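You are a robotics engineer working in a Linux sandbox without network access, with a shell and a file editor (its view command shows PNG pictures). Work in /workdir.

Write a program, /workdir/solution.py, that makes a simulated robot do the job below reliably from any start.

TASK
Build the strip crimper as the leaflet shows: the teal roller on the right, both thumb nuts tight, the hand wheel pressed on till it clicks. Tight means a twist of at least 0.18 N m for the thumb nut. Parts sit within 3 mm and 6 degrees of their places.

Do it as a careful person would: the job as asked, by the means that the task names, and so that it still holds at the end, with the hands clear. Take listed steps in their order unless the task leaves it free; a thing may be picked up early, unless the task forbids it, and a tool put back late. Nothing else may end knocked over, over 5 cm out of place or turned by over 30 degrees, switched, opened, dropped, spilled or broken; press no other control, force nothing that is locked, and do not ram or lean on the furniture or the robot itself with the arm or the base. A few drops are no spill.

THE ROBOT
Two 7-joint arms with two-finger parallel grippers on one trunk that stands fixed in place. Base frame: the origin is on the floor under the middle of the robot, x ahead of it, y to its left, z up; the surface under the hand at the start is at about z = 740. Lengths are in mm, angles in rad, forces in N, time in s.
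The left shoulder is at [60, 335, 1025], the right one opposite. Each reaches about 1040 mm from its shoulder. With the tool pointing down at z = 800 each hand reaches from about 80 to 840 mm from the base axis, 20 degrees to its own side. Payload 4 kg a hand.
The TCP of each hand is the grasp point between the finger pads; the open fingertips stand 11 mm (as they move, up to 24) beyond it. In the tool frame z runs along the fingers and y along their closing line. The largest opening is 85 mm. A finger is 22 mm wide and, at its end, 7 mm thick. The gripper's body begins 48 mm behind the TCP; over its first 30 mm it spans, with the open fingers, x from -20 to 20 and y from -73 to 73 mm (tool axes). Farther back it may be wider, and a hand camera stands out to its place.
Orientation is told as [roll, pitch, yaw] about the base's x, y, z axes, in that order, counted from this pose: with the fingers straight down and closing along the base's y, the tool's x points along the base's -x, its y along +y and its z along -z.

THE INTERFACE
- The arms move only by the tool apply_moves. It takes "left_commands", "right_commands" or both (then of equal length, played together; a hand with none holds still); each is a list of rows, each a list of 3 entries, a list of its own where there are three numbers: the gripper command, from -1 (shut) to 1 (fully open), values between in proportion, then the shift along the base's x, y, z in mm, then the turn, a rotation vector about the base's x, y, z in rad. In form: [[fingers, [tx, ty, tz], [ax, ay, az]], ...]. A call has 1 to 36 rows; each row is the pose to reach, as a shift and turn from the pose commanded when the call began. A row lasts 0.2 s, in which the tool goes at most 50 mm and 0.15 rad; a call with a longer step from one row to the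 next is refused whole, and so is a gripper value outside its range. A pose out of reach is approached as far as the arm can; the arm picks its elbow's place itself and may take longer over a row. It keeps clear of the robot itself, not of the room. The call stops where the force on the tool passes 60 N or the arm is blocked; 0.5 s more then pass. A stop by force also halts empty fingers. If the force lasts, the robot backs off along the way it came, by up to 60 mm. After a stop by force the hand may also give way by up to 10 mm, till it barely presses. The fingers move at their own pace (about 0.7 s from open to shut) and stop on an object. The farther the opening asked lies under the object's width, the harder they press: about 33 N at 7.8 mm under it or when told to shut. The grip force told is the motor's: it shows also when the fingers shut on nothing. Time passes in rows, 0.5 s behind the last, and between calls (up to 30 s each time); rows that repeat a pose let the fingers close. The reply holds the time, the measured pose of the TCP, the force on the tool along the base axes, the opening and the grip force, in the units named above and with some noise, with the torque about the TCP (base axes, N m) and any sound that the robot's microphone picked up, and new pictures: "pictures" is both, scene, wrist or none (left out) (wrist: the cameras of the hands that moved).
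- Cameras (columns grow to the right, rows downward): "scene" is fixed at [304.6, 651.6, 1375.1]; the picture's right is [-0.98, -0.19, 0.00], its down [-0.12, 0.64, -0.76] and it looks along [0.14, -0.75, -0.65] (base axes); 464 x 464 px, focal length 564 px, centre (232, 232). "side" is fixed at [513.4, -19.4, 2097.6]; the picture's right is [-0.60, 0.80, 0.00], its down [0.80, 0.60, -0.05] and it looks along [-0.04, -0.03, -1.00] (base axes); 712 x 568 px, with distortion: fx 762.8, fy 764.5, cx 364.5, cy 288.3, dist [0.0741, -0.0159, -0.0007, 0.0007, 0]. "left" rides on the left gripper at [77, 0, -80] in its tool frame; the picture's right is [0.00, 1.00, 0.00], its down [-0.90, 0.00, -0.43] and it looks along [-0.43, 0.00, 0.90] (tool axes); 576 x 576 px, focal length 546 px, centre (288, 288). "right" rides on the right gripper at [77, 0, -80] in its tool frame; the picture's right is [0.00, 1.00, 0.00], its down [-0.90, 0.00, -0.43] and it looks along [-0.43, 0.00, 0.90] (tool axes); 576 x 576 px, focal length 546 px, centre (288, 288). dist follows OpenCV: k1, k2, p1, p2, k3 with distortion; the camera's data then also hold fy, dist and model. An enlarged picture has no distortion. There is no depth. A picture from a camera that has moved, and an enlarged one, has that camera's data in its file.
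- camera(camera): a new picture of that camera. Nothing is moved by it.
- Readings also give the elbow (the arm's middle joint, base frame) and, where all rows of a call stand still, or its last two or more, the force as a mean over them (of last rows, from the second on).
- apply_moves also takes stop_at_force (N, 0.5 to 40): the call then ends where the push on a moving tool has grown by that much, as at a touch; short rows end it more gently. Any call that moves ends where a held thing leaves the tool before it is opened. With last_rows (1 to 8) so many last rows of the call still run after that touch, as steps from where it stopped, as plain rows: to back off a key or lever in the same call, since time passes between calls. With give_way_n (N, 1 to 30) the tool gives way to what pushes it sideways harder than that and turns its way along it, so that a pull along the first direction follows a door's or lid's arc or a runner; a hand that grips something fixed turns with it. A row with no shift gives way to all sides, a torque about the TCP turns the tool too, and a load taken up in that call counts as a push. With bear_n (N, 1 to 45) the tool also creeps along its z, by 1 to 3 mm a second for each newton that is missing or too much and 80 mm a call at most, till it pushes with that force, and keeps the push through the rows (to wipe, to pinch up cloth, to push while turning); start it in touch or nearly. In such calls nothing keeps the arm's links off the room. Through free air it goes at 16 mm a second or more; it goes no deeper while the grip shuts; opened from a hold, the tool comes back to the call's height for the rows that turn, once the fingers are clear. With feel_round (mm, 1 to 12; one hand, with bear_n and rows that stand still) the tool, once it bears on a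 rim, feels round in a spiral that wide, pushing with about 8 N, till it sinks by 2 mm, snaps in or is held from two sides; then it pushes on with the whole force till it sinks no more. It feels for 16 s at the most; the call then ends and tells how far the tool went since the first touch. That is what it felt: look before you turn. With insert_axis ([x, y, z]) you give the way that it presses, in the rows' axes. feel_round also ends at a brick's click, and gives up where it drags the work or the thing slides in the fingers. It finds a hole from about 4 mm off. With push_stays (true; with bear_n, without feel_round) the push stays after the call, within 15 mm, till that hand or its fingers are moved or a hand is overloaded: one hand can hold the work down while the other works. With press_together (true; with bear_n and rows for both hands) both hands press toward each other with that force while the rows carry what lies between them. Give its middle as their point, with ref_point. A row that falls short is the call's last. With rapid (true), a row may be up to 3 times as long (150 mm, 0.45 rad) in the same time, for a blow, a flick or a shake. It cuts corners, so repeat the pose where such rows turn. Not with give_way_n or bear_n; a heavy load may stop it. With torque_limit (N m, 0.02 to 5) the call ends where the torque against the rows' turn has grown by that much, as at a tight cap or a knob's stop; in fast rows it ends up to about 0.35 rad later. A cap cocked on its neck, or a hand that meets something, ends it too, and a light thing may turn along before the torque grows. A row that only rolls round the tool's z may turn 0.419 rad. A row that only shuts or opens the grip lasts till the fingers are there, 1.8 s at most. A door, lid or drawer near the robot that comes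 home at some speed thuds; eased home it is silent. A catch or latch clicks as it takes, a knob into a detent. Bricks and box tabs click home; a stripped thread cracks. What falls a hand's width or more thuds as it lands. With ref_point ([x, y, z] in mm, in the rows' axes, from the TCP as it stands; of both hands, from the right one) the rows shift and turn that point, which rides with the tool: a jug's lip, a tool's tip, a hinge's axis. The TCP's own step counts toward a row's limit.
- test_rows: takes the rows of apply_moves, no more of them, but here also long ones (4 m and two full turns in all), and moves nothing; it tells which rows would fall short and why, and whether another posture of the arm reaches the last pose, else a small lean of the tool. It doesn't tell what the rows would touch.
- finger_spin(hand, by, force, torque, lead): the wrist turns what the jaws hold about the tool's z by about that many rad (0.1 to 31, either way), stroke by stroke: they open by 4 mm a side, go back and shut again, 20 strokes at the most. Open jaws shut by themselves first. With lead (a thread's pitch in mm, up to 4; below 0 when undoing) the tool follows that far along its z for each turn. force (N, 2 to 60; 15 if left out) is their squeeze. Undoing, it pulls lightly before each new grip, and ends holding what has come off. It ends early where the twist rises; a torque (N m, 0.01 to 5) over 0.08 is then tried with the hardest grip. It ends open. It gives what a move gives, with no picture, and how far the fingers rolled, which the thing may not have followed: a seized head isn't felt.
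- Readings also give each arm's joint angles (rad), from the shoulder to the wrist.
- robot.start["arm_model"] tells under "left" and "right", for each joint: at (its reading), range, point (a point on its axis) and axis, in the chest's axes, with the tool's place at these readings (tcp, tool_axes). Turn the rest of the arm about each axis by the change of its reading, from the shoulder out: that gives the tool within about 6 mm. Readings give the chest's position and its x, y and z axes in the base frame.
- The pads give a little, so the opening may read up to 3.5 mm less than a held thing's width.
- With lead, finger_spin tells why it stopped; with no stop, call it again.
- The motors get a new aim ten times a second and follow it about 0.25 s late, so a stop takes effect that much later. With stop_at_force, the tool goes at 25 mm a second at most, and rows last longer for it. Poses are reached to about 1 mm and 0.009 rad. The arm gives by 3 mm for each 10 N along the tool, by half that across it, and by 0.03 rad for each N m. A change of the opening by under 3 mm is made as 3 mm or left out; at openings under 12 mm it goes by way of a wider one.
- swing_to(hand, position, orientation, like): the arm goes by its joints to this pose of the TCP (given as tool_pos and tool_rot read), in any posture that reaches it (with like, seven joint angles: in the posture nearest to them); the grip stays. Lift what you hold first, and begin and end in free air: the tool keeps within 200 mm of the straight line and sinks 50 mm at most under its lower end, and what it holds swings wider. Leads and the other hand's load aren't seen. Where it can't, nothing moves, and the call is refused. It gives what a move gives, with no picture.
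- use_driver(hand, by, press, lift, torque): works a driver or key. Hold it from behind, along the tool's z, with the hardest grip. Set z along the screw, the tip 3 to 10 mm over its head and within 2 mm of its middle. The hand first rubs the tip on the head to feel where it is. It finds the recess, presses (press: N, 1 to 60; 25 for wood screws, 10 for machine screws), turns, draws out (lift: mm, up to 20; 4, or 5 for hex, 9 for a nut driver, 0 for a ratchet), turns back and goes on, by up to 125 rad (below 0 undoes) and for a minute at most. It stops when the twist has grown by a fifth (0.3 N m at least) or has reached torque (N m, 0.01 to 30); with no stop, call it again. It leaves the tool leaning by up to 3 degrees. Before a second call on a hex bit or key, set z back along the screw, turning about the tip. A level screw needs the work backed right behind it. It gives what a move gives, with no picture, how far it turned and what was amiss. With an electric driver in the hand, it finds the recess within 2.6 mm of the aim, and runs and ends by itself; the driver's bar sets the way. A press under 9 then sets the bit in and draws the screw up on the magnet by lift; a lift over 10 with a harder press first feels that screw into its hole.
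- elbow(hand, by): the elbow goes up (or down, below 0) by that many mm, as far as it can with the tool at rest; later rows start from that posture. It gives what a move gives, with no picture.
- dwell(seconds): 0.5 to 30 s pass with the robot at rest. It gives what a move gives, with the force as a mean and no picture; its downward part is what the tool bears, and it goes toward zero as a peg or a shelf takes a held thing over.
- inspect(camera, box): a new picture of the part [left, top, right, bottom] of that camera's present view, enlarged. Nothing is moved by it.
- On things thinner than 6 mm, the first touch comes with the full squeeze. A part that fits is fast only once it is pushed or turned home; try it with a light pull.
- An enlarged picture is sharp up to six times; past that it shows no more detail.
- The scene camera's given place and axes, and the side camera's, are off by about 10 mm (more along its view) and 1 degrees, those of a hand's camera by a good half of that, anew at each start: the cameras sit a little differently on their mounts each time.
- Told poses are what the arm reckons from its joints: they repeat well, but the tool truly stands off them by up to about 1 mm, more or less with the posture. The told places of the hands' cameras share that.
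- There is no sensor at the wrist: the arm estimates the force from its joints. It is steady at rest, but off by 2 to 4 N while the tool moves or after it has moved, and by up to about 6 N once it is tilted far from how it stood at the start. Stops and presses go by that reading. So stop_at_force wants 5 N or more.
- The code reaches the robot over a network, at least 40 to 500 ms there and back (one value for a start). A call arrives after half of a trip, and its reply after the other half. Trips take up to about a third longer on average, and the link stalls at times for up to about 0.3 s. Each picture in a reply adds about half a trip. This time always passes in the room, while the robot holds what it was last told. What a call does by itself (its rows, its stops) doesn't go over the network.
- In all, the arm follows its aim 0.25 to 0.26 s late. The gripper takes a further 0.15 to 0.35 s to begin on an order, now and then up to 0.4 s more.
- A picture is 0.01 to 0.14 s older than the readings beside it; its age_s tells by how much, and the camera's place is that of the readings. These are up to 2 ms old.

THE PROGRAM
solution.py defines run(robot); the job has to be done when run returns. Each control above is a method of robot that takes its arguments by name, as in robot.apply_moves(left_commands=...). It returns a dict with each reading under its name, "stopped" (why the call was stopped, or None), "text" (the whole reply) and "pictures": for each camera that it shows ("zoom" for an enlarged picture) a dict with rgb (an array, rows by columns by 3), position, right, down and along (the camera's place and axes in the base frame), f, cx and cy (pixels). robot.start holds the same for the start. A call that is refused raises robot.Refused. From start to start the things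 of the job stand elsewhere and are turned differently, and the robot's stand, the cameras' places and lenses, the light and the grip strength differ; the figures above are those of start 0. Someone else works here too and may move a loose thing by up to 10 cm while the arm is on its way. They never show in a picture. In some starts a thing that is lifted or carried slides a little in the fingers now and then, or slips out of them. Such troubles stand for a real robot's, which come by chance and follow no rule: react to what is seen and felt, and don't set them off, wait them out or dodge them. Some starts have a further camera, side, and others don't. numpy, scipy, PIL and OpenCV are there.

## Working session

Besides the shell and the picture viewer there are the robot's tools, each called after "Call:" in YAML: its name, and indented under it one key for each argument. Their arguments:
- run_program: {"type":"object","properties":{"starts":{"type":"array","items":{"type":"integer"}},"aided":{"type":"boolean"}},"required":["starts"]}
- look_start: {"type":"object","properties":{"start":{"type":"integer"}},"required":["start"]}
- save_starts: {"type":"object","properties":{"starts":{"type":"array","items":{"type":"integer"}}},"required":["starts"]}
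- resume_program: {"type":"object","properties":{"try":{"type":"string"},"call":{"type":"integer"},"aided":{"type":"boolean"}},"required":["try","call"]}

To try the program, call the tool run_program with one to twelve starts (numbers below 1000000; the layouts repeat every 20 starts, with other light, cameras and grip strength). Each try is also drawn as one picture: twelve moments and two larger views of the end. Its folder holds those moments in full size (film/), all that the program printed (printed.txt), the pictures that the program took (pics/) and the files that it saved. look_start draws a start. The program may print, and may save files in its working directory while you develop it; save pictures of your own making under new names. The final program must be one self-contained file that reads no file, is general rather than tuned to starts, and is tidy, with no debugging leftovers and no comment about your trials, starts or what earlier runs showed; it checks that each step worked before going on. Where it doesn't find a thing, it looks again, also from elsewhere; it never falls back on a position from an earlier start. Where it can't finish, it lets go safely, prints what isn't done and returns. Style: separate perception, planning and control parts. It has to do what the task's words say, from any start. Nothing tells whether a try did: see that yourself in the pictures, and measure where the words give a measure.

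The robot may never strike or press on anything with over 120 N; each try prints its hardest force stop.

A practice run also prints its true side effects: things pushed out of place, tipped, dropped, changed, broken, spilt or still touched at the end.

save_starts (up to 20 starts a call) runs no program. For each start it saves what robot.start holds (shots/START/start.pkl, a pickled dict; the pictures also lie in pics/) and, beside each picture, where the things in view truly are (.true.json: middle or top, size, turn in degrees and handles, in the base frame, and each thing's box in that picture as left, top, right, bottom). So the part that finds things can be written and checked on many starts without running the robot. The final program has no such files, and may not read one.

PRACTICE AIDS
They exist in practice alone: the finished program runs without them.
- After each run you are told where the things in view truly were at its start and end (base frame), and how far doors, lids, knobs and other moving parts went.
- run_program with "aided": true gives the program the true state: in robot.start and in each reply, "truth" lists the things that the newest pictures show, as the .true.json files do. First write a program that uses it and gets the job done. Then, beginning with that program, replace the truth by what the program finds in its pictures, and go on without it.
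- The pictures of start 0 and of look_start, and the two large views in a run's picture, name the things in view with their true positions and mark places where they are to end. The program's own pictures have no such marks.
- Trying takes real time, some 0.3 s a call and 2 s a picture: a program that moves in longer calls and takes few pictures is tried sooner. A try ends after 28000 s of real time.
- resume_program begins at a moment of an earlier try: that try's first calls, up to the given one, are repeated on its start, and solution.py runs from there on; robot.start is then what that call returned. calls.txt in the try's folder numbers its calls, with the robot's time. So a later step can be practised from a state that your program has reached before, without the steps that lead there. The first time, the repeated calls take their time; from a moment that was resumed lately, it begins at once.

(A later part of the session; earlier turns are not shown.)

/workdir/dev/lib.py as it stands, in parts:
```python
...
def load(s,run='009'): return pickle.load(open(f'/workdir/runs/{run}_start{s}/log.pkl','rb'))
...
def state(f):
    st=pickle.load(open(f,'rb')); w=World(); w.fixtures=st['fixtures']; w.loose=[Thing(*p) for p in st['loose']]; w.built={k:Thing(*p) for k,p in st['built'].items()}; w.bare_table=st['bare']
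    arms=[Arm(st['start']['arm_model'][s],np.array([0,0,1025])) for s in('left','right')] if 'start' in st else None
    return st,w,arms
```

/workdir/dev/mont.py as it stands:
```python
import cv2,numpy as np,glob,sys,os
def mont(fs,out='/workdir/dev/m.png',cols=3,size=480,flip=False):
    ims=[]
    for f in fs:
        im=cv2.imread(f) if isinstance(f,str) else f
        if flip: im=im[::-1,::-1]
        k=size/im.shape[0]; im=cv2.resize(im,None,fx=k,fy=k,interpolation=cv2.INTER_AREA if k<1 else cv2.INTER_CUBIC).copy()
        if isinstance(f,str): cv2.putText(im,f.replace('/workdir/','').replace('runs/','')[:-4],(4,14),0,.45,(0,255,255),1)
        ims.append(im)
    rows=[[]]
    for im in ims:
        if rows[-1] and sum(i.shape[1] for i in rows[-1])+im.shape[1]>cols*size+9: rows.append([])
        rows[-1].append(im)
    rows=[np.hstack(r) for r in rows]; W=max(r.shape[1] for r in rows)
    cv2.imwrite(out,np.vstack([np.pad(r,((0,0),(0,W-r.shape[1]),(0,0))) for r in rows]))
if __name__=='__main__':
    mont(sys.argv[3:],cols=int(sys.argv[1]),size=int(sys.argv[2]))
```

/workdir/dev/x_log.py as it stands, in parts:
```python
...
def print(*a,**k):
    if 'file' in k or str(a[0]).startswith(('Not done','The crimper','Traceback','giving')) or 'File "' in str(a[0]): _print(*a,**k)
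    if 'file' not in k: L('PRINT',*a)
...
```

```bash
cd /workdir; grep -n -B7 -m1 "fell short" runs/016_start33/log.txt | cut -c1-420; grep -A8 -m1 "fell short" runs/016_start33/log.txt | cut -c1-330; echo; grep -n -B4 -A3 -m1 "fell short" runs/016_start35/log.txt | cut -c1-420; echo; grep -B6 -A6 -m1 "left spacer: the right arm fell short" runs/016_start35/log.txt | cut -c1-380
```

```text
205-[703 1072s]     elbow {'hand': 'left', 'by': 200} |  | ['left hand out of reach, approached as far as the arm can: row 1'] F [0.0, -0.6, -1.4] T [0.15, -0.04, 0.0] P [506.1, -19.7, 854.1] w 23.7
206-[705 1074s]     elbow {'hand': 'left', 'by': 200} |  | ['left hand out of reach, approached as far as the arm can: row 1'] F [0.4, -0.4, -0.3] T [0.09, 0.08, -0.1] P [492.9, -41.5, 853.5] w 23.7
207-[706 1075s] DROPPED washer at [479. -62. 831.]
208-[706 1075s] PRINT right washer: test drop
209-[710 1080s]     elbow {'hand': 'left', 'by': 200} |  | ['left hand out of reach, approached as far as the arm can: row 1'] F [-0.6, -1.8, -2.9] T [0.23, -0.11, -0.17] P [478.7, -62.1, 874.2] w 38.7
210-[710 1080s] ===== right washer rss 341
211-[712 1084s]     apply_moves {} |  | ['left hand out of reach, approached as far as the arm can: row 3 (row 3: joint 6, 7 at its end (1 is at the shoulder); short by 5.0 mm and 0.07 rad)'] F [0.8, -1.6, -0.4] T [0.29, 0.0, -0.06] P [452.3, -60.3, 895.7] w 85.2
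212:[712 1084s] PRINT right washer: the left arm fell short
[712 1084s] PRINT right washer: the left arm fell short
[714 1086s] ===== right washer rss 341
[715 1087s]     apply_moves {} |  | ['left hand out of reach, approached as far as the arm can: row 1 (row 1: joint 6, 7 at its end (1 is at the shoulder); short by 14.0 mm and 0.105 rad)'] F [-0.1, -1.1, -0.5] T [0.21, -0.08, -0.15] P [451.2, -59.2, 896.4] w 85.2
[715 1087s] PRINT right washer: the left arm fell short
[717 1089s] ===== right washer rss 341
[718 1090s]     apply_moves {} |  | ['left hand out of reach, approached as far as the arm can: row 1 (row 1: joint 6, 7 at its end (1 is at the shoulder); short by 11.0 mm and 0.105 rad)'] F [0.0, -0.4, -0.4] T [0.08, -0.14, -0.05] P [448.9, -58.5, 897.5] w 85.2
[718 1090s] PRINT right washer: the left arm fell short
[720 1093s] ===== right washer rss 341
[721 1093s]     apply_moves {} |  | ['left hand out of reach, approached as far as the arm can: row 1 (row 1: joint 6, 7 at its end (1 is at the shoulder); short by 13.0 mm and 0.105 rad)'] F [1.0, 0.1, 0.3] T [0.08, 0.09, -0.05] P [446.6, -56.3, 898.4] w 85.2

6-[29 42s]     elbow {'hand': 'right', 'by': 200} |  | ['right hand out of reach, approached as far as the arm can: row 1'] F [-0.6, 1.3, 1.5] T [-0.19, -0.09, 0.03] P [420.2, -210.0, 1076.5] w 85.2
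7-[31 46s]     elbow {'hand': 'right', 'by': 200} |  | ['right hand out of reach, approached as far as the arm can: row 1'] F [-1.2, 0.5, -0.3] T [-0.03, -0.2, 0.03] P [379.5, -53.0, 1089.1] w 85.2
8-[32 47s]     apply_moves {} |  | ['right hand out of reach, approached as far as the arm can: row 1 (row 1: joint 1 at its end (1 is at the shoulder); short by 6.0 mm and 0.017 rad)'] F [-1.2, 0.5, -0.3] T [-0.03, -0.19, 0.03] P [379.5, -53.0, 1089.1] w 85.2
9-[34 48s]     apply_moves {} |  | ['right hand out of reach, approached as far as the arm can: row 1 (row 1: joint 1 at its end (1 is at the shoulder); short by 21.0 mm and 0.052 rad)'] F [-0.9, 0.2, 0.3] T [0.06, -0.14, -0.01] P [392.3, -52.4, 1089.8] w 85.2
10:[34 48s] PRINT left axle pin: the right arm fell short
11-[36 51s] ===== left axle pin rss 133
12-[37 52s]     apply_moves {} |  | ['right hand out of reach, approached as far as the arm can: row 1 (row 1: joint 1 at its end (1 is at the shoulder); short by 30.0 mm and 0.017 rad)'] F [-0.4, 0.1, -0.6] T [0.06, -0.05, 0.07] P [389.0, -48.5, 1086.6] w 85.2
13-[37 52s] PRINT left axle pin: the right arm fell short

[418 752s] take True 15.9 16.0
[420 756s]     elbow {'hand': 'right', 'by': 200} |  | ['right hand out of reach, approached as far as the arm can: row 1'] F [-0.1, 1.4, -1.2] T [-0.07, -0.06, 0.02] P [444.7, -314.6, 864.4] w 15.9
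[421 756s] d089 held spacer 0.46 [ 0.1 -0.1 22. ] d [ 0.2 -0.1  0.1 -0.   0.   0. ] ERR [-1.5 -0.5 -0.8] truetilt 0 
[421 756s] target (array([506., -10., 780.]), np.float64(0.3))
[423 761s]     elbow {'hand': 'right', 'by': 200} |  | ['right hand out of reach, approached as far as the arm can: row 1'] F [0.4, 0.4, 0.6] T [0.0, -0.09, 0.08] P [511.5, -57.6, 864.5] w 15.9
[424 762s]     apply_moves {} |  | ['right hand out of reach, approached as far as the arm can: row 1 (row 1: joint 1 at its end (1 is at the shoulder); short by 7.0 mm and 0.017 rad)'] F [-1.1, -0.8, -0.9] T [0.25, -0.15, -0.11] P [511.1, -40.8, 864.3] w 15.9
[424 762s] PRINT left spacer: the right arm fell short
[425 764s] ===== left spacer rss 326
[425 764s] target (array([506., -10., 780.]), np.float64(0.3))
[426 765s]     apply_moves {} |  | ['right hand out of reach, approached as far as the arm can: row 1 (row 1: joint 1 at its end (1 is at the shoulder); short by 5.0 mm and 0.07 rad)'] F [-0.7, 0.0, -0.7] T [0.03, -0.15, -0.09] P [510.4, -39.6, 864.7] w 15.9
[426 765s] PRINT left spacer: the right arm fell short
[427 766s] ===== left spacer rss 326
[429 770s]     elbow {'hand': 'right', 'by': 200} |  | ['right hand out of reach, approached as far as the arm can: row 1'] F [-0.7, 1.3, -0.6] T [0.01, -0.13, 0.03] P [479.1, -81.6, 926.4] w 15.9
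```

```bash
cd /workdir/dev; cat > t25.py <<'E'
from lib import *
s=pickle.load(open('/workdir/shots/1/start.pkl','rb'))
for h in('left','right'):
    m=s['arm_model'][h]; print(h,{k:np.round(v,2).tolist() for k,v in m.items()})
for R,calls in (('016_start35',(8,36,425,427,577)),('016_start33',(710,714,741)),('016_start34',None)):
  fs=sorted(glob.glob(f'/workdir/runs/{R}/state_*.pkl'),key=lambda f:int(f.split('_')[-1][:-4]))
  for f in fs:
    n=int(f.split('_')[-1][:-4])
    if (calls and n in calls) or f==fs[0]:
      st,w,arms=state(f) if 0 else (pickle.load(open(f,'rb')),None,None)
      if f==fs[0]: print(R,[np.round(st['start']['arm_model'][h]['range'],2).tolist() for h in('left','right')])
      for h,d in zip(('left','right'),st['hands']):
        if h==st['working']: r=d['reply']; print(n,h,r[h+'_joint angles'],r[h+'_elbow'],r[h+'_tool_pos'],r[h+'_tool_rot'])
E
python t25.py
```

```text
Traceback (most recent call last):
  File "/workdir/dev/t25.py", line 4, in <module>
    m=s['arm_model'][h]; print(h,{k:np.round(v,2).tolist() for k,v in m.items()})
                                    ~~~~~~~~^^^^^
numpy._core._exceptions._UFuncOutputCastingError: Cannot cast ufunc 'multiply' output from dtype('float64') to dtype('bool') with casting rule 'same_kind'
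```

```bash
cd /workdir/dev; sed -i 's/{k:np.round(v,2).tolist() for k,v in m.items()}/m/' t25.py; python t25.py
```

```text
left {'at': [-0.76899, 0.50143, -1.27933, 1.62385, 0.4873, 1.38405, 2.57139], 'range': [[-3.05433, 3.05433], [-2.19911, 2.19911], [-3.05433, 3.05433], [0.03491, 2.53073], [-3.05433, 3.05433], [-2.04204, 2.04204], [-3.05433, 3.05433]], 'point': [[60.0, 330.0, -128.4], [56.3, 333.9, 0.0], [124.5, 408.8, 184.5], [194.6, 474.1, 371.9], [364.5, 358.5, 336.4], [452.1, 302.2, 316.8], [452.2, 302.0, 149.4]], 'axis': [[0.0, 0.0, -1.0], [-0.6955, 0.7186, 0.0], [0.3454, 0.3343, 0.8769], [0.4037, 0.7906, -0.4604], [0.8276, -0.5301, -0.1845], [0.5393, 0.8421, -0.0002], [0.0009, -0.0008, -1.0]], 'slides': [False, False, False, False, False, False, False], 'tcp': [452.3, 301.8, 7.3], 'tool_axes': [[-1.0, -0.0006, -0.0009], [-0.0006, 1.0, -0.0008], [0.0009, -0.0008, -1.0]]}
right {'at': [-0.13718, 0.31643, -0.78261, 1.45089, 0.22253, 1.4652, 2.49704], 'range': [[-3.05433, 3.05433], [-2.19911, 2.19911], [-3.05433, 3.05433], [0.03491, 2.53073], [-3.05433, 3.05433], [-2.04204, 2.04204], [-3.05433, 3.05433]], 'point': [[60.0, -330.0, -128.4], [59.3, -335.3, 0.0], [123.2, -350.6, 199.9], [184.5, -354.5, 401.3], [346.7, -225.0, 380.7], [430.8, -161.6, 369.5], [430.7, -161.5, 202.1]], 'axis': [[0.0, 0.0, 1.0], [0.1368, 0.9906, 0.0], [-0.3083, 0.0426, -0.9503], [-0.5669, 0.794, 0.2195], [-0.7954, -0.5969, 0.1054], [-0.6003, 0.7998, 0.0001], [0.0, -0.0001, 1.0]], 'slides': [False, False, False, False, False, False, False], 'tcp': [430.7, -161.5, 60.0], 'tool_axes': [[-1.0, 0.0007, 0.0], [0.0007, 1.0, 0.0001], [0.0, 0.0001, -1.0]]}
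016_start35 [[[-3.05, 3.05], [-2.2, 2.2], [-3.05, 3.05], [0.03, 2.53], [-3.05, 3.05], [-2.04, 2.04], [-3.05, 3.05]], [[-3.05, 3.05], [-2.2, 2.2], [-3.05, 3.05], [0.03, 2.53], [-3.05, 3.05], [-2.04, 2.04], [-3.05, 3.05]]]
10 left [-0.658, 0.068, -0.532, 1.756, 0.035, 1.328, 2.66] [76.0, 351.0, 1445.2] [380.1, 379.7, 1060.0] [0.0, 0.002, 0.6]
36 right [3.063, -0.888, 1.496, 1.204, 0.661, 1.913, 1.798] [382.3, -343.8, 1295.1] [392.2, -52.5, 1089.9] [0.016, 0.269, -0.011]
425 right [3.06, -1.264, 1.573, 1.466, 1.257, 1.599, -0.803] [459.0, -351.0, 1158.0] [511.2, -41.1, 864.5] [-0.007, -0.005, -2.557]
427 right [3.063, -1.248, 1.597, 1.463, 1.237, 1.58, -0.754] [457.1, -349.1, 1165.1] [510.9, -39.7, 864.4] [-0.007, -0.005, -2.514]
577 right [3.061, -1.278, 1.599, 1.309, 1.258, 1.85, -0.215] [461.0, -351.1, 1152.0] [533.3, -119.1, 872.4] [0.028, -0.23, -2.126]
016_start33 [[[-3.05, 3.05], [-2.2, 2.2], [-3.05, 3.05], [0.03, 2.53], [-3.05, 3.05], [-2.04, 2.04], [-3.05, 3.05]], [[-3.05, 3.05], [-2.2, 2.2], [-3.05, 3.05], [0.03, 2.53], [-3.05, 3.05], [-2.04, 2.04], [-3.05, 3.05]]]
8 left [-0.728, 0.075, -0.611, 1.752, 0.044, 1.332, 2.653] [76.1, 352.9, 1445.0] [380.0, 379.3, 1060.2] [0.0, 0.002, 0.597]
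710 left [0.283, 1.028, -1.087, 1.251, -2.253, -1.349, 3.061] [406.0, 239.2, 1246.9] [478.7, -62.1, 874.2] [0.002, 0.005, 1.902]
714 left [0.305, 1.517, -2.061, 1.283, -1.52, -2.046, 3.056] [465.1, 217.9, 1052.8] [452.3, -60.3, 895.8] [0.038, 0.007, 1.63]
741 left [0.284, 1.508, -2.07, 1.354, -1.562, -2.054, 3.054] [467.0, 225.9, 1057.0] [437.1, -50.0, 904.5] [0.035, 0.014, 1.567]
016_start34 [[[-3.05, 3.05], [-2.2, 2.2], [-3.05, 3.05], [0.03, 2.53], [-3.05, 3.05], [-2.04, 2.04], [-3.05, 3.05]], [[-3.05, 3.05], [-2.2, 2.2], [-3.05, 3.05], [0.03, 2.53], [-3.05, 3.05], [-2.04, 2.04], [-3.05, 3.05]]]
8 left [-0.6, 0.068, -0.471, 1.754, 0.031, 1.333, 2.665] [77.9, 349.1, 1444.9] [379.8, 379.7, 1060.1] [0.002, 0.003, 0.599]
```

```bash
cd /workdir; for s in 26 23; do grep -B9 -m1 "cannot be gripped" runs/016_start$s/log.txt | grep -E "part|sight|PRINT|held" | cut -c1-200; done; grep -E "part pin|sightings pin" runs/016_start34/log.txt | sed -n 4,14p | cut -c1-200; grep -E "part pin|sightings pin" runs/016_start28/log.txt | sed -n 4,14p | cut -c1-200;  grep -E "part wash|sightings wash" runs/016_start32/log.txt | sed -n 4,10p | cut -c1-200; grep -E "part pin|sightings pin" runs/016_start33/log.txt | sed -n '4,9p;$p' | cut -c1-200
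```

```text
[771 1715s] PRINT right thumb nut: the nut cannot be gripped where it lies
[715 1548s]     apply_moves {} | stopped in row 7 (right hand): the held thing left the tool; the commanded pose is now the measured one | ['heard: thud'] F [0.9, -0.7, 0.6] T [0.39, -0.03, -0.02] P [
[715 1548s] PRINT right thumb nut: the right arm was stopped: stopped in row 7 (right hand): the held thing left the tool; the commanded pose is now the measured one
[751 1599s] sightings nut [[476, -197]]
[756 1610s] d147 part nut 0.63 [ 478.3 -198.1  746.2] tilt 179.3 ERR [-0.7  0.9  0.2] truetilt 180
[756 1610s] PRINT right thumb nut: the nut cannot be gripped where it lies
[184 311s] sightings pin [[756, -203], [350, 418], [559, -636], [586, 19], [534, -29], [528, -92], [503, 29]]
[189 322s] d022 part pin 0.00 [624.  227.1 770.6] tilt 0.0 ERR [ -0.  -43.9  -1.4] truetilt 0
[201 343s] d023 part pin 0.38 [ 761.6 -182.3  781.8] tilt 23.8 ERR [ 177.6 -201.3   13.8] truetilt 90
[265 450s] sightings pin [[588, 28], [349, 510], [844, 582], [534, -28], [538, -108], [604, -16], [601, -98]]
[270 462s] d033 part pin 0.00 [624.7 272.  770.9] tilt 0.0 ERR [ 40.7 253.    2.9] truetilt 90
[274 469s] d034 part pin 0.35 [584.5  24.  769.9] tilt 47.5 ERR [0.5 5.  1.9] truetilt 90
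[278 479s] d035 part pin 0.36 [347.7 497.2 746. ] tilt 89.3 ERR [-236.3  478.2  -22. ] truetilt 90
[287 494s] d036 part pin 0.19 [856.7 599.8 753.6] tilt 65.7 ERR [272.7 580.8 -14.4] truetilt 90
[292 505s] d037 part pin 0.10 [529.3 -19.8 761.6] tilt 92.2 ERR [-37.7 -14.8 -11.4] truetilt 0
[327 553s] sightings pin [[535, -27], [587, 24], [857, -212], [445, -634], [605, -15], [537, 56], [525, -86]]
[342 582s] d039 part pin 0.16 [ 448.4 -629.8  779.1] tilt 61.8 ERR [-118.6 -624.8    6.1] truetilt 0
[210 326s] sightings pin [[493, 4], [427, -24], [587, 164], [529, 154], [484, -633], [338, -631], [568, -633]]
[215 337s] d030 part pin 0.00 [510.7 288.7 771.2] tilt 0.0 ERR [-90.3 124.7  27.2] truetilt 90
[219 343s] d031 part pin 0.00 [510.3 243.7 771.2] tilt 0.0 ERR [-90.7  79.7  27.2] truetilt 90
[223 349s] d032 part pin 0.36 [487.9  12.9 763.3] tilt 82.1 ERR [32.9  6.9 -9.7] truetilt 0
[227 354s] d033 part pin 0.21 [423.5 -32.8 799.8] tilt 44.6 ERR [-31.5 -38.8  26.8] truetilt 0
[231 361s] d034 part pin 0.32 [599.5 162.8 743.1] tilt 88.4 ERR [-1.5 -1.2 -0.9] truetilt 90
[261 396s] sightings pin [[587, 166], [529, 156], [427, -23], [492, 4], [768, -232], [435, -91], [386, 25]]
[266 407s] d036 part pin 0.18 [510.3 153.2 763.1] tilt 4.0 ERR [-90.7 -10.8  19.1] truetilt 90
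[271 417s] d037 part pin 0.00 [435.5 -90.6 763. ] tilt 0.0 ERR [-19.5 -96.6 -10. ] truetilt 0
[275 423s] d038 part pin 0.27 [390.7  17.4 764. ] tilt 44.2 ERR [-64.3  11.4  -9. ] truetilt 0
[280 435s] d039 part pin 0.00 [461.8  80.6 763. ] tilt 0.0 ERR [  6.8  74.6 -10. ] truetilt 0
[261 476s] sightings washer [[510, 81]]
[267 490s] d046 part washer 0.00 [510.4  80.7 747. ] tilt 0.0 ERR [  8.4   0.7 -19. ] truetilt 0
[296 530s] sightings washer [[510, 81]]
[302 544s] d048 part washer 0.00 [509.6  81.1 747. ] tilt 0.0 ERR [  7.6   1.1 -19. ] truetilt 0
[333 588s] sightings washer [[508, 74], [247, 542]]
[345 614s] d050 part washer 0.00 [246.9 542.5 747. ] tilt 0.0 ERR [-255.1  462.5  -19. ] truetilt 0
[350 627s] d051 part washer 0.21 [501.9  99.3 787.7] tilt 91.2 ERR [-0.1 19.3 21.7] truetilt 0
[195 304s] sightings pin [[709, 305], [446, -38], [516, -52], [606, -302], [507, -424], [417, -425], [436, -117]]
[200 316s] d021 part pin 0.00 [571.9 187.6 771.4] tilt 0.0 ERR [ -1.1 -44.4  -0.6] truetilt 0
[209 331s] d022 part pin 0.15 [706.  317.1 762.3] tilt 4.7 ERR [-16.    8.1  18.3] truetilt 90
[214 339s] d023 part pin 0.05 [452.7 -29.6 762.2] tilt 95.6 ERR [-120.3 -261.6   -9.8] truetilt 0
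[218 345s] d024 part pin 0.14 [504.3 -35.2 762.3] tilt 92.4 ERR [ -68.7 -267.2   -9.7] truetilt 0
[271 421s] sightings pin [[709, 309], [446, -37], [578, -426], [516, -51], [422, -115], [475, -128], [472, 337]]
[605 901s] d072 part pin 0.48 [722.6 308.9 742.8] tilt 93.3 ERR [ 0.6 -0.1 -1.2] truetilt 90
```

```bash
cd /workdir; grep -E "part nut" runs/016_start26/log.txt | tail -2 | cut -c1-150; python dev/mont.py 2 300 runs/016_start28/d034*.jpg runs/016_start28/d036*.jpg runs/016_start34/d034*.jpg runs/016_start34/d023*.jpg runs/016_start32/d046*.jpg runs/016_start33/d022*.jpg runs/016_start33/d072*.jpg runs/016_start28/d032*.jpg
```

```text
[1134 2295s] d161 part nut 0.77 [ 443.8 -372.7  754.2] tilt 179.3 ERR [ 0.8 -0.7  0.2] truetilt 180
[1170 2350s] d163 part nut 0.78 [ 443.9 -372.9  754.1] tilt 179.3 ERR [ 0.9 -0.9  0.1] truetilt 180
```

View /workdir/dev/m.png

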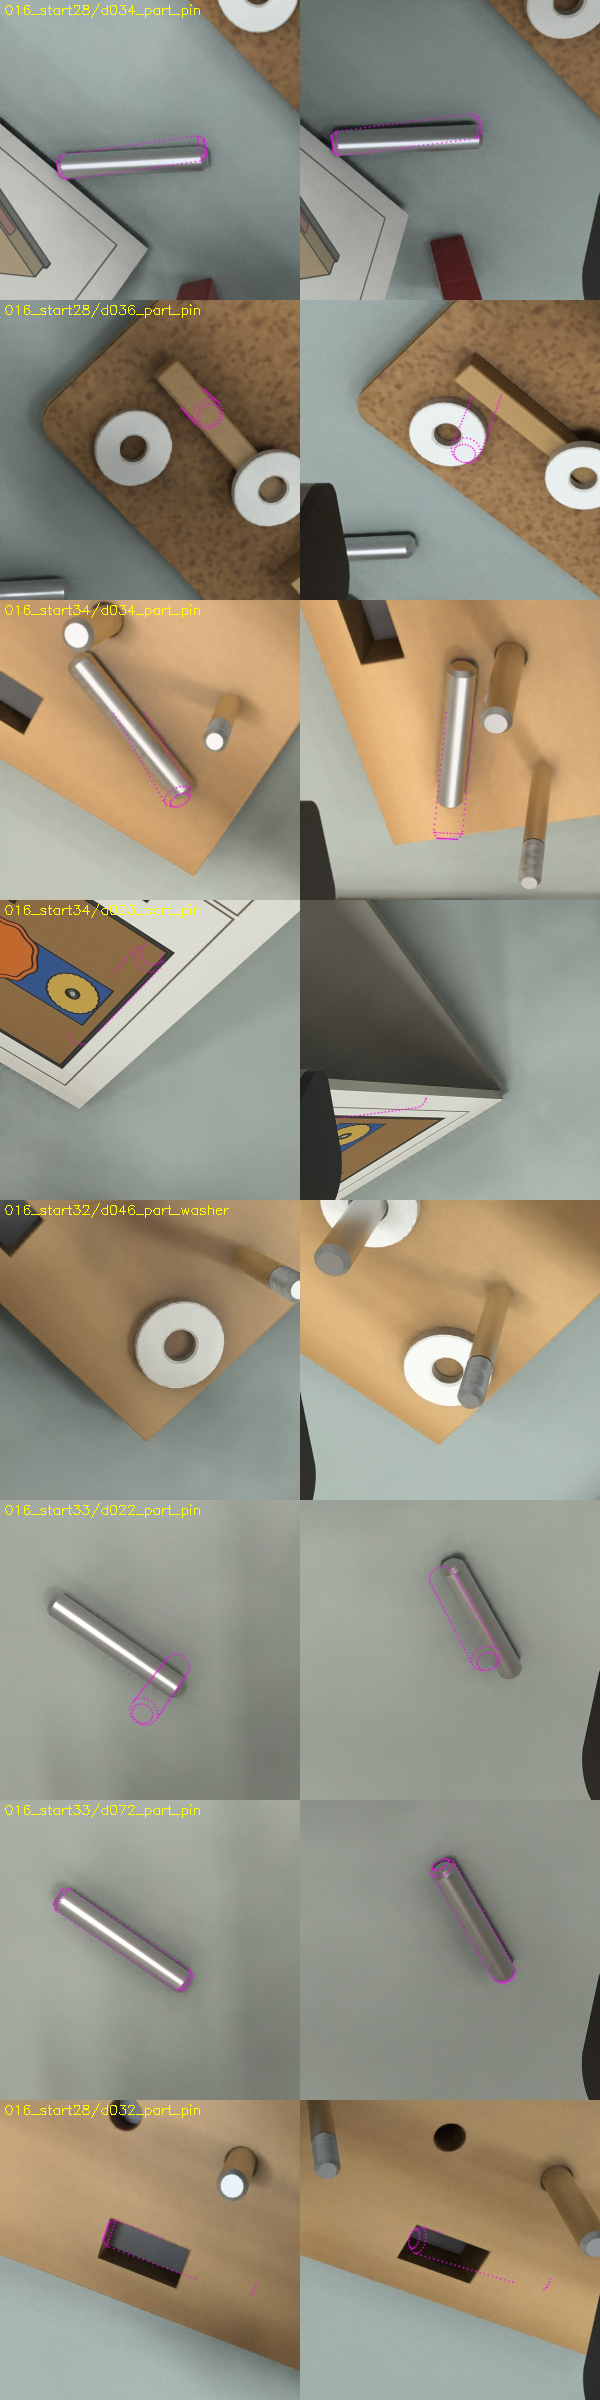

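```bash
cd /workdir; python - <<'E'
import json,glob
for s in (3,0,13):
    T=json.load(open(f'shots/{s}/pics/000_scene.true.json'))
    T=T if isinstance(T,list) else T.get('things',T)
    for t in T:
        if t.get('tilt',0)>5: print(s,t)
E
cat dev/t11.py | head -40
```

```text
3 {'name': 'spacer', 'centre': [323.0, -326.0, 748.0], 'size': [16.0, 16.0, 27.0], 'yaw': -82.0, 'tilt': 90, 'foot_top_z': [737.0, 759.0], 'box': [266, 150, 278, 157]}
0 {'name': 'slotted strip guide', 'centre': [580.0, 161.0, 746.0], 'size': [24.0, 12.0, 38.0], 'yaw': -69.0, 'tilt': 90, 'foot_top_z': [740.0, 752.0], 'box': [90, 306, 118, 328]}
0 {'name': 'short fluted roller', 'centre': [565.0, 265.0, 756.0], 'size': [37.0, 36.0, 22.0], 'yaw': -71.0, 'tilt': 18, 'foot_top_z': [738.0, 774.0], 'box': [68, 357, 102, 392]}
13 {'name': 'slotted strip guide', 'centre': [356.0, 154.0, 746.0], 'size': [24.0, 12.0, 38.0], 'yaw': -95.0, 'tilt': 90, 'foot_top_z': [740.0, 752.0], 'box': [237, 299, 260, 316]}
13 {'name': 'thumb nut', 'centre': [382.0, -283.0, 750.0], 'size': [26.0, 25.0, 13.0], 'yaw': 145.0, 'tilt': 40, 'foot_top_z': [734.0, 766.0], 'box': [245, 168, 255, 178]}
from lib import *
import collections
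R=collections.defaultdict(list)
for run in sorted(glob.glob('/workdir/runs/01[01]_start*')):
    if not glob.glob(run+'/state_*'): continue
    for f in sorted(glob.glob(run+'/d*.pkl')):
        tag=f.split('/')[-1][5:-4].split('_')
        if len(tag)<2: continue
        d=dbg(f); k=KINDS[d['kind']]
        R[tag[0],k.name].append((evidence(d['pics'],k,d['pose'],d['screens'])[0],colour_share(d['pics'],k,d['pose'],d['screens']) or 0,f[14:].replace('_start','s')[:10]))
for key in sorted(R):
    v=R[key]; a=np.array([x[:2] for x in v])
    print(key,len(v),'edge',np.percentile(a[:,0],[10,50]).round(2),'col',np.percentile(a[:,1],[10,50]).round(2),'worst',[(round(float(x[0]),2),round(float(x[1]),2),x[2]) for x in sorted(v,key=lambda x:x[0]*x[1])[:3]])
```

```bash
cd /workdir; ls; ls src dev; wc -l src/*.py; cat src/a_geometry.py src/b_parts.py
```

```text
dev
pics
runs
shots
solution.py
src
start0
dev:
base.py
build.py
cal.pkl
e1.py
fingers.py
fitbase.py
fitbase2.py
fitdims.py
fitfing.py
fix0.pkl
iksim.py
layout.pkl
lg.sh
lib.py
m.png
m2.png
mkcal.py
mont.py
o1.txt
o2.txt
src_old
sub.py
t1.py
t10.py
t11.py
t12.py
t13.py
t14.py
t2.py
t20.py
t21.py
t22.py
t23.py
t24.py
t25.py
t3.py
t4.py
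t5.py
t6.py
t7.py
t8.py
t9.py
truths.py
v1.py
v2.py
x_drop.py
x_log.py
x_probe.py
x_survey.py
x_wheel.py

src:
a_geometry.py
b_parts.py
c_fitting.py
d_survey.py
e_finding.py
f_arm.py
g_planning.py
h_hand.py
i_rig.py
j_handling.py
k_job.py
   178 src/a_geometry.py
   216 src/b_parts.py
   201 src/c_fitting.py
   167 src/d_survey.py
   204 src/e_finding.py
    83 src/f_arm.py
   323 src/g_planning.py
   181 src/h_hand.py
   195 src/i_rig.py
   102 src/j_handling.py
   226 src/k_job.py
  2076 total
"""Builds the strip crimper with a two-armed robot.

Parts are found by colour in the hand cameras' pictures and measured by fitting
edge models to enlarged views. Lengths are in mm, angles in rad, forces in N.
"""
from contextlib import contextmanager
from dataclasses import dataclass
from functools import cache, cached_property

import cv2
import numpy as np
from scipy.spatial.transform import Rotation

# =============================================================================
# Geometry
# =============================================================================

X, Y, Z = np.eye(3)


def unit(v):
    v = np.asarray(v, float)
    return v / (np.linalg.norm(v, axis=-1, keepdims=True) + 1e-12)


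def turn(vector):
    return Rotation.from_rotvec(vector).as_matrix()


def turn_vector(matrix):
    return Rotation.from_matrix(matrix).as_rotvec()


def frame(place=(0, 0, 0), axes=np.eye(3)):
    pose = np.eye(4)
    pose[:3, :3], pose[:3, 3] = axes, place
    return pose


def inverse(pose):
    return frame(-pose[:3, :3].T @ pose[:3, 3], pose[:3, :3].T)


def carry(pose, points):
    return np.asarray(points, float) @ pose[:3, :3].T + pose[:3, 3]


def shifted(pose, by):
    return frame(pose[:3, 3] + by, pose[:3, :3])


def turned(pose, vector, about=None):
    about = pose[:3, 3] if about is None else about
    rotation = turn(vector)
    return frame(about + rotation @ (pose[:3, 3] - about), rotation @ pose[:3, :3])


def angle_between(a, b):
    return float(np.arccos(np.clip(unit(a) @ unit(b), -1, 1)))


def turn_onto(a, b):
    """The shortest turn that takes direction a to direction b."""
    axis = np.cross(a, b)
    if np.linalg.norm(axis) < 1e-9:
        axis = np.cross(a, X if abs(unit(a)[0]) < 0.9 else Y)
    return unit(axis) * angle_between(a, b)


def heading(direction):
    return float(np.arctan2(direction[1], direction[0]))


def wrap(angle, period=2 * np.pi):
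    return (angle + period / 2) % period - period / 2


class Shape:
    """A rigid model: sample points on its edges, and triangles that hide things."""

    def __init__(self):
        self.points, self.tangents = np.zeros((0, 3)), np.zeros((0, 3))
        self.normals, self.sharp = np.zeros((0, 2, 3)), np.zeros(0, bool)
        self.triangles = np.zeros((0, 3, 3))

    def add_edges(self, starts, ends, normals, sharp, spacing):
        counts = np.maximum(1, np.round(np.linalg.norm(ends - starts, axis=1) / spacing)).astype(int)
        index = np.repeat(np.arange(len(counts)), counts)
        share = np.concatenate([(np.arange(n) + 0.5) / n for n in counts])[:, None]
        self.points = np.vstack([self.points, starts[index] + share * (ends - starts)[index]])
        self.tangents = np.vstack([self.tangents, unit(ends - starts)[index]])
        self.normals = np.vstack([self.normals, normals[index]])
        self.sharp = np.concatenate([self.sharp, sharp[index]])

    def loft(self, rings, spacing=1.5, crease=0.45):
        """Adds a solid through anticlockwise rings, given from the bottom outward and up."""
        rings = np.asarray(rings, float)
        a, d = rings[:-1], rings[1:]
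        b, c = np.roll(a, -1, 1), np.roll(d, -1, 1)
        faces = unit(np.cross(c - a, d - b))
        triangles = np.concatenate([np.stack([a, b, c], 2), np.stack([a, c, d], 2)]).reshape(-1, 3, 3)
        area = np.linalg.norm(np.cross(*(triangles[:, 1:] - triangles[:, :1]).transpose(1, 0, 2)), axis=1)
        self.triangles = np.vstack([self.triangles, triangles[area > 1e-6]])
        for starts, ends, one, other in ((a, b, np.roll(faces, 1, 0), faces), (a, d, np.roll(faces, 1, 1), faces)):
            starts, ends, one, other = (v.reshape(-1, 3) for v in (starts, ends, one, other))
            bend = (one * other).sum(1)
            real = (np.linalg.norm(ends - starts, axis=1) > 1e-6) & (bend < 0.9999)
            self.add_edges(starts[real], ends[real], np.stack([one, other], 1)[real],
                           bend[real] < np.cos(crease), spacing)
        return self

    def lathe(self, profile, centre=(0, 0), sides=36, **options):
        """Adds a turned solid from (radius, z) pairs; a radius may be an outline."""
        circle = round_outline(np.ones(sides))
        rings = []
        for radius, z in profile:
            outline = radius * circle if np.isscalar(radius) else radius
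            rings.append(np.c_[outline + centre, np.full(len(outline), z)])
        return self.loft(rings, **options)

    def box(self, size, bottom, top, centre=(0, 0), **options):
        outline = rectangle(*size)
        return self.lathe([(0 * outline, bottom), (outline, bottom), (outline, top), (0 * outline, top)],
                          centre, **options)

    def mark(self, outline, z, facing=1, spacing=1.0):
        """Adds the rim of an opening in a level face."""
        starts = np.c_[outline, np.full(len(outline), z)]
        self.add_edges(starts, np.roll(starts, -1, 0), np.tile(facing * Z, (len(starts), 2, 1)),
                       np.ones(len(starts), bool), spacing)
        return self

    @cached_property
    def surface(self):
        """Points spread evenly over the faces, and their normals."""
        count, (a, b, c) = 300, self.triangles.transpose(1, 0, 2)
        normals = np.cross(b - a, c - a)
        total = np.cumsum(np.linalg.norm(normals, axis=1))
        index = np.searchsorted(total, (np.arange(count) + 0.5) * total[-1] / count)
        shares = np.random.default_rng(0).dirichlet((1, 1, 1), count)
        return (self.triangles[index] * shares[..., None]).sum(1), unit(normals[index])

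    def visible_edges(self, pose, eye, screens=()):
        """Indices of the edge points seen from eye; screens are triangles in the base frame."""
        local_eye = carry(inverse(pose), eye)
        front = np.einsum('nkj,nj->nk', self.normals, local_eye - self.points) > 0
        drawn = np.flatnonzero((self.sharp & front.any(1)) | (front[:, 0] != front[:, 1]))
        lifted = self.points[drawn] + 0.08 * unit(self.normals[drawn].sum(1))
        seen = ~hidden(lifted, local_eye, self.triangles)
        for triangles in screens:
            seen &= ~hidden(carry(pose, lifted), eye, triangles)
        return drawn[seen]


def round_outline(radii, angles=None):
    angles = np.arange(len(radii)) * 2 * np.pi / len(radii) if angles is None else angles
    return np.c_[radii * np.cos(angles), radii * np.sin(angles)]


def circle(radius, centre=(0, 0), sides=32):
    return round_outline(np.full(sides, float(radius))) + centre


def rectangle(length, width, centre=(0, 0)):
    return np.array([[1, -1], [1, 1], [-1, 1], [-1, -1]]) * (length / 2, width / 2) + centre


def hidden(points, eye, triangles):
    """Which points lie behind any of the triangles as seen from eye."""
    if not len(triangles) or not len(points):
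        return np.zeros(len(points), bool)
    a, b, c = (triangles - eye).transpose(1, 0, 2)
    volume = (np.cross(a, b) * c).sum(1)
    facing = volume < -1e-9
    rays = (points - eye).astype(np.float32)
    shares = [rays @ (np.cross(p, q)[facing] / volume[facing, None]).T.astype(np.float32)
              for p, q in ((a, b), (b, c), (c, a))]
    return ((shares[0] >= 0) & (shares[1] >= 0) & (shares[2] >= 0) & (sum(shares) > 1.0005)).any(1)
# =============================================================================
# Models of the gripper and of the things on the table
# =============================================================================

TABLE = 740.0
OPENINGS = (0, 12.2, 25.2, 42.3, 64.4, 85)
FINGER_COMMANDS = (-1, -0.7, -0.4, 0, 0.5, 1)
PAD_WIDTH, PAD_LENGTH, PAD_THICKNESS = 22.0, 37.5, 6.6
CAMERA_MOUNT = frame((77, 0, -80), np.array([Y, unit([-0.9029, 0, -0.4298]), unit([-0.4298, 0, 0.9029])]).T)
DOWN = np.diag([-1.0, 1.0, -1.0])

BASE_HEIGHT, AXLE_X, STUD_X, STUD_TOP, POCKET_Y = 24.0, 17.3, 58.0, 45.0, 36.0
PIN_TOP, NECK_TOP, POCKET_DEPTH = 33.0, 51.0, 15.0
TOOTH_PITCH = 2 * np.pi / 14
LEAFLET_WIDTH, LEAFLET_RUN, LEAFLET_RISE = 420.0, 145.0, 263.0
HOLDER_PLACES = ((-60, 70, 32), (-15, 70, 32))


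def fingertip(opening):
    """How far the fingertips stand beyond the TCP."""
    return np.sqrt(57.15 ** 2 - ((opening - 11.3) / 2) ** 2) - 32.25


def pad_outline(tip):
    corner, arc = 4.85, np.linspace(0, np.pi / 2, 5)
    side = np.vstack([[PAD_WIDTH / 2, tip - PAD_LENGTH],
                      np.c_[PAD_WIDTH / 2 - corner * (1 - np.cos(arc)), tip - corner * (1 - np.sin(arc))]])
    return np.vstack([side, side[::-1] * (-1, 1)])


def finger_pads(opening):
    tip = fingertip(opening)
    outline = pad_outline(tip)
    middle = 0 * outline + (0, tip - 10)
    inner, rubber, outer = opening / 2 + np.array([0, 1.5, PAD_THICKNESS])
    shape = Shape()
    for low, high in ((inner, rubber), (rubber, outer), (-rubber, -inner), (-outer, -rubber)):
        shape.loft([np.insert(ring, 1, y, axis=1)
                    for ring, y in ((middle, high), (outline, high), (outline, low), (middle, low))])
    return shape


def finger_screen(opening):
    """Triangles, in the tool frame, round all of the fingers that the camera sees."""
    tip, shape = fingertip(opening), Shape()
    for side in (-1, 1):
        for bottom, top, thickness in ((-PAD_LENGTH, 0.3, PAD_THICKNESS + 0.5), (-PAD_LENGTH, -8, 14), (-70, -30, 30)):
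            shape.box((PAD_WIDTH + 0.6, thickness), tip + bottom, tip + top,
                      (0, side * (opening + thickness - 0.5) / 2), spacing=100)
    return shape.triangles


def box_surface(low, high, spacing):
    grid = np.stack(np.meshgrid(*(np.linspace(a, b, int((b - a) / spacing) + 2) for a, b in zip(low, high))), -1)
    return grid[((grid == low) | (grid == high)).any(-1)]


@cache
def gripper_points(opening, grip_width):
    """Points on the fingers, and on the rest of the hand, as they close from an opening to a width."""
    tip, inner, half = fingertip(grip_width), opening / 2, PAD_WIDTH / 2
    ends = np.vstack([pad_outline(tip), [(x, tip) for x in (-3, 0, 3)]])
    fingers = np.vstack([*(np.insert(ends, 1, y, axis=1) for y in np.linspace(grip_width / 2, inner + PAD_THICKNESS, 6)),
                         box_surface((-half, inner, tip - 36), (half, inner + 13.5, tip - 10), 4)])
    links = box_surface((-19, inner - 4, -48), (19, inner + 30, tip - 36), 10)
    body = [box_surface(low, high, 12) for low, high in (
        ((-20, -73, -78), (20, 73, -44)), ((-45, -52, -190), (45, 52, -78)), ((-66, -32, -150), (-35, 32, -90)),
        ((40, -22, -120), (106, 22, -66)), ((40, -49, -190), (91, 49, -135)), ((-46, -46, -350), (46, 46, -190)))]
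    return np.vstack([fingers, fingers * (1, -1, 1)]), np.vstack([links, links * (1, -1, 1), *body])


def roller_shape(bottom, necked):
    angles = TOOTH_PITCH * np.arange(14)[:, None] + [-0.133, -0.036, 0.036, 0.133]
    teeth, top = round_outline(np.tile([14.65, 18.5, 18.5, 14.65], 14), angles.ravel()), bottom + 22
    shape = Shape().lathe([(0 * teeth, bottom), (teeth, bottom), (teeth, top), (0 * teeth, top)])
    shape.mark(circle(4.3), bottom, -1)
    if necked:
        return shape.lathe([(0, top), (8, top), (8, top + 23.5), (6.5, top + 25), (0, top + 25)])
    return shape.mark(circle(4.3), top)


def guide_shape():
    shape = Shape().box((23.5, 11.6), -18.7, 2.1)
    return shape.box((10.5, 11.6), 2.1, 18.7, (6.5, 0)).box((10.5, 11.6), 2.1, 18.7, (-6.5, 0))


def plate_shape():
    shape = Shape().box((144.3, 32.3), -2.5, 2.5)
    for x, radius in ((-STUD_X, 3.3), (-AXLE_X, 4.3), (AXLE_X, 8.35), (STUD_X, 3.3)):
        shape.mark(circle(radius, (x, 0)), 2.5).mark(circle(radius, (x, 0)), -2.5, -1)
    return shape


def wheel_shape():
    rim = round_outline(19.5 + 0.8 * np.cos(9 * np.arange(54) * 2 * np.pi / 54))
    return Shape().lathe([(0 * rim, -11), (12 * unit(rim), -11), (12 * unit(rim), -3), (rim, -3), (rim, 9),
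                          (0.872 * rim, 11), (0 * rim, 11)], crease=0.7).mark(circle(8.2), -11, -1)


def base_shape():
    """The crimper's base; its origin is the middle of the top, and x runs to the right."""
    shape = Shape().box((156, 106), -18, 0, spacing=3).box((160, 110), -BASE_HEIGHT, -18, spacing=6)
    for side in (-1, 1):
        shape.mark(circle(4.3, (side * AXLE_X, 0)), 0).mark(rectangle(24.6, 12.6, (0, side * POCKET_Y)), 0)
        shape.lathe([(0, 0), (3, 0), (3, STUD_TOP - 1), (2, STUD_TOP), (0, STUD_TOP)], (side * STUD_X, 0), 16, spacing=3)
    return shape


def leaflet_shape():
    """The origin is the middle of the leaflet's lower edge, and y runs away from the robot."""
    side = np.array([[0, 0], [LEAFLET_RUN, LEAFLET_RISE], [LEAFLET_RUN + 3, LEAFLET_RISE - 2], [3, 0]])
    middle, half = 0 * side + side.mean(0), LEAFLET_WIDTH / 2
    return Shape().loft([np.insert(ring, 0, x, axis=1) for ring, x in
                         ((middle, half), (side, half), (side, -half), (middle, -half))], spacing=6)


def board_shape(fixtures):
    shape = Shape().box((200, 220), 0, 8, spacing=5)
    for size, top, centre in fixtures:
        shape.box(size, 8, top, centre, spacing=3)
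    return shape


def tube_shape(radius, half_height, bore, outer_chamfer, inner_chamfer):
    upper = [(radius, half_height - outer_chamfer), (radius - outer_chamfer, half_height),
             (bore + inner_chamfer, half_height), (bore, half_height - inner_chamfer)]
    lower = [(r, -z) for r, z in upper[::-1]]
    return Shape().lathe([*lower, *upper, lower[0]])


SHAPES = {
    'base': base_shape(),
    'leaflet': leaflet_shape(),
    'board': board_shape([]),
    'roller board': board_shape([((85, 30), 22, (-37.5, 70)), ((58, 10), 16, (53, 70))]),
    'frame board': board_shape([((9, 54), 20, (-38, 65)), ((9, 54), 20, (38, 65))]),
    'pin': Shape().lathe([(0, -24), (2.9, -24), (4, -22.5), (4, 22.5), (2.9, 24), (0, 24)], sides=24),
    'washer': tube_shape(12, 2, 4.4, 0.4, 0.5),
    'yellow roller': roller_shape(-11, False),
    'teal roller': roller_shape(-23.5, True),
    'guide': guide_shape(),
    'spacer': tube_shape(8, 13.5, 3.4, 0.4, 0.8),
    'plate': plate_shape(),
    'nut': Shape().lathe([(3.3, -6.5), (7, -6.5), (7, -2.5), (13.1, -2.5), (13.1, 6.5), (3.3, 6.5), (3.3, -6.5)]),
    'wheel': wheel_shape()}


def all_round(count, width, phase=0.0, cost=0.0):
    return tuple((phase + 2 * np.pi * n / count, width, cost) for n in range(count))


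@dataclass(frozen=True)
class Kind:
    """A kind of part. Its origin is its middle, and z points up once it is built in."""
    name: str
    colour: str
    areas: tuple      # least and greatest size of its patch in a picture
    height: float
    period: float     # the turn after which it looks the same; 0 if round
    reversible: bool
    grips: tuple      # each: the tool's yaw, the width held, a cost
    band: tuple       # the stretch of z that the pads may hold
    tip: float        # the z down to which the fingertips should reach
    lean: float       # how far the tool may lean from the part's axis when building it in

    @property
    def shape(self):
        return SHAPES[self.name]


ROLLER_GRIPS = all_round(14, 36.3) + all_round(14, 37, TOOTH_PITCH / 2, 1.5)
KINDS = {kind.name: kind for kind in (
    Kind('pin', 'steel', (150, 400), 48, 0, True, all_round(24, 8), (-22, 22), 6, 1.4),
    Kind('washer', 'white', (350, 480), 4, 0, True, all_round(24, 24), (-2, 2), -4.0, 0),
    Kind('yellow roller', 'golden', (850, 1400), 22, TOOTH_PITCH, True, ROLLER_GRIPS, (-11, 11), -5, 0.45),
    Kind('teal roller', 'teal', (900, 1550), 47, TOOTH_PITCH, False, ROLLER_GRIPS, (-23.5, -1.5), -16, 0.45),
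    Kind('guide', 'red', (290, 1050), 38, np.pi, False,
         all_round(2, 24, np.pi / 2) + all_round(2, 12, 0, 1.0), (-18, 18), 1, 0.45),
    Kind('spacer', 'black', (200, 480), 27, 0, True, all_round(24, 16), (-13, 13), -3, 0.45),
    Kind('plate', 'blue', (3200, 4700), 5, 2 * np.pi, True, all_round(2, 32.3), (-2.5, 2.5), -3.8, 0),
    Kind('nut', 'golden', (300, 600), 13, 0, False, all_round(24, 26), (-2.5, 6.5), -2, 0),
    Kind('wheel', 'orange', (750, 1350), 22, 2 * np.pi / 9, False, all_round(18, 39.4, np.pi / 18), (-3, 9), -3, 0))}


@dataclass(frozen=True)
class Seat:
    """A part's place in the crimper, in the frame of the base."""
    label: str
    kind: Kind
    x: float
    y: float
    floor: float      # the height of the part's underside when it is home
    mouth: float      # the height at which it first meets the crimper
    slack: float = 0  # how far above its place it may be let go
    catch: float = 0  # how far above its place it rests until it is screwed or pressed on
    push: float = 6   # the force with which it is put on

    def pose(self, spin=0.0, rise=0.0):
        return frame((self.x, self.y, self.floor + self.kind.height / 2 + rise), turn(spin * Z))


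STEPS = (
    Seat('left axle pin', KINDS['pin'], -AXLE_X, 0, PIN_TOP - 48, 0, slack=2),
    Seat('right axle pin', KINDS['pin'], AXLE_X, 0, PIN_TOP - 48, 0, slack=2),
    Seat('left washer', KINDS['washer'], -AXLE_X, 0, 0, PIN_TOP, slack=3),
    Seat('right washer', KINDS['washer'], AXLE_X, 0, 0, PIN_TOP, slack=3),
    Seat('yellow roller', KINDS['yellow roller'], -AXLE_X, 0, 4, PIN_TOP, slack=3),
    Seat('teal roller', KINDS['teal roller'], AXLE_X, 0, 4, PIN_TOP, slack=3),
    Seat('far strip guide', KINDS['guide'], 0, POCKET_Y, -POCKET_DEPTH, 0),
    Seat('near strip guide', KINDS['guide'], 0, -POCKET_Y, -POCKET_DEPTH, 0),
    Seat('left spacer', KINDS['spacer'], -STUD_X, 0, 0, STUD_TOP, slack=3),
    Seat('right spacer', KINDS['spacer'], STUD_X, 0, 0, STUD_TOP, slack=3),
    Seat('top plate', KINDS['plate'], 0, 0, 27, NECK_TOP, slack=2),
    Seat('left thumb nut', KINDS['nut'], -STUD_X, 0, 32, STUD_TOP, slack=1, catch=6.5),
    Seat('right thumb nut', KINDS['nut'], STUD_X, 0, 32, STUD_TOP, slack=1, catch=6.5),
    Seat('hand wheel', KINDS['wheel'], AXLE_X, 0, 41, NECK_TOP, slack=2, catch=1.5, push=22))
```

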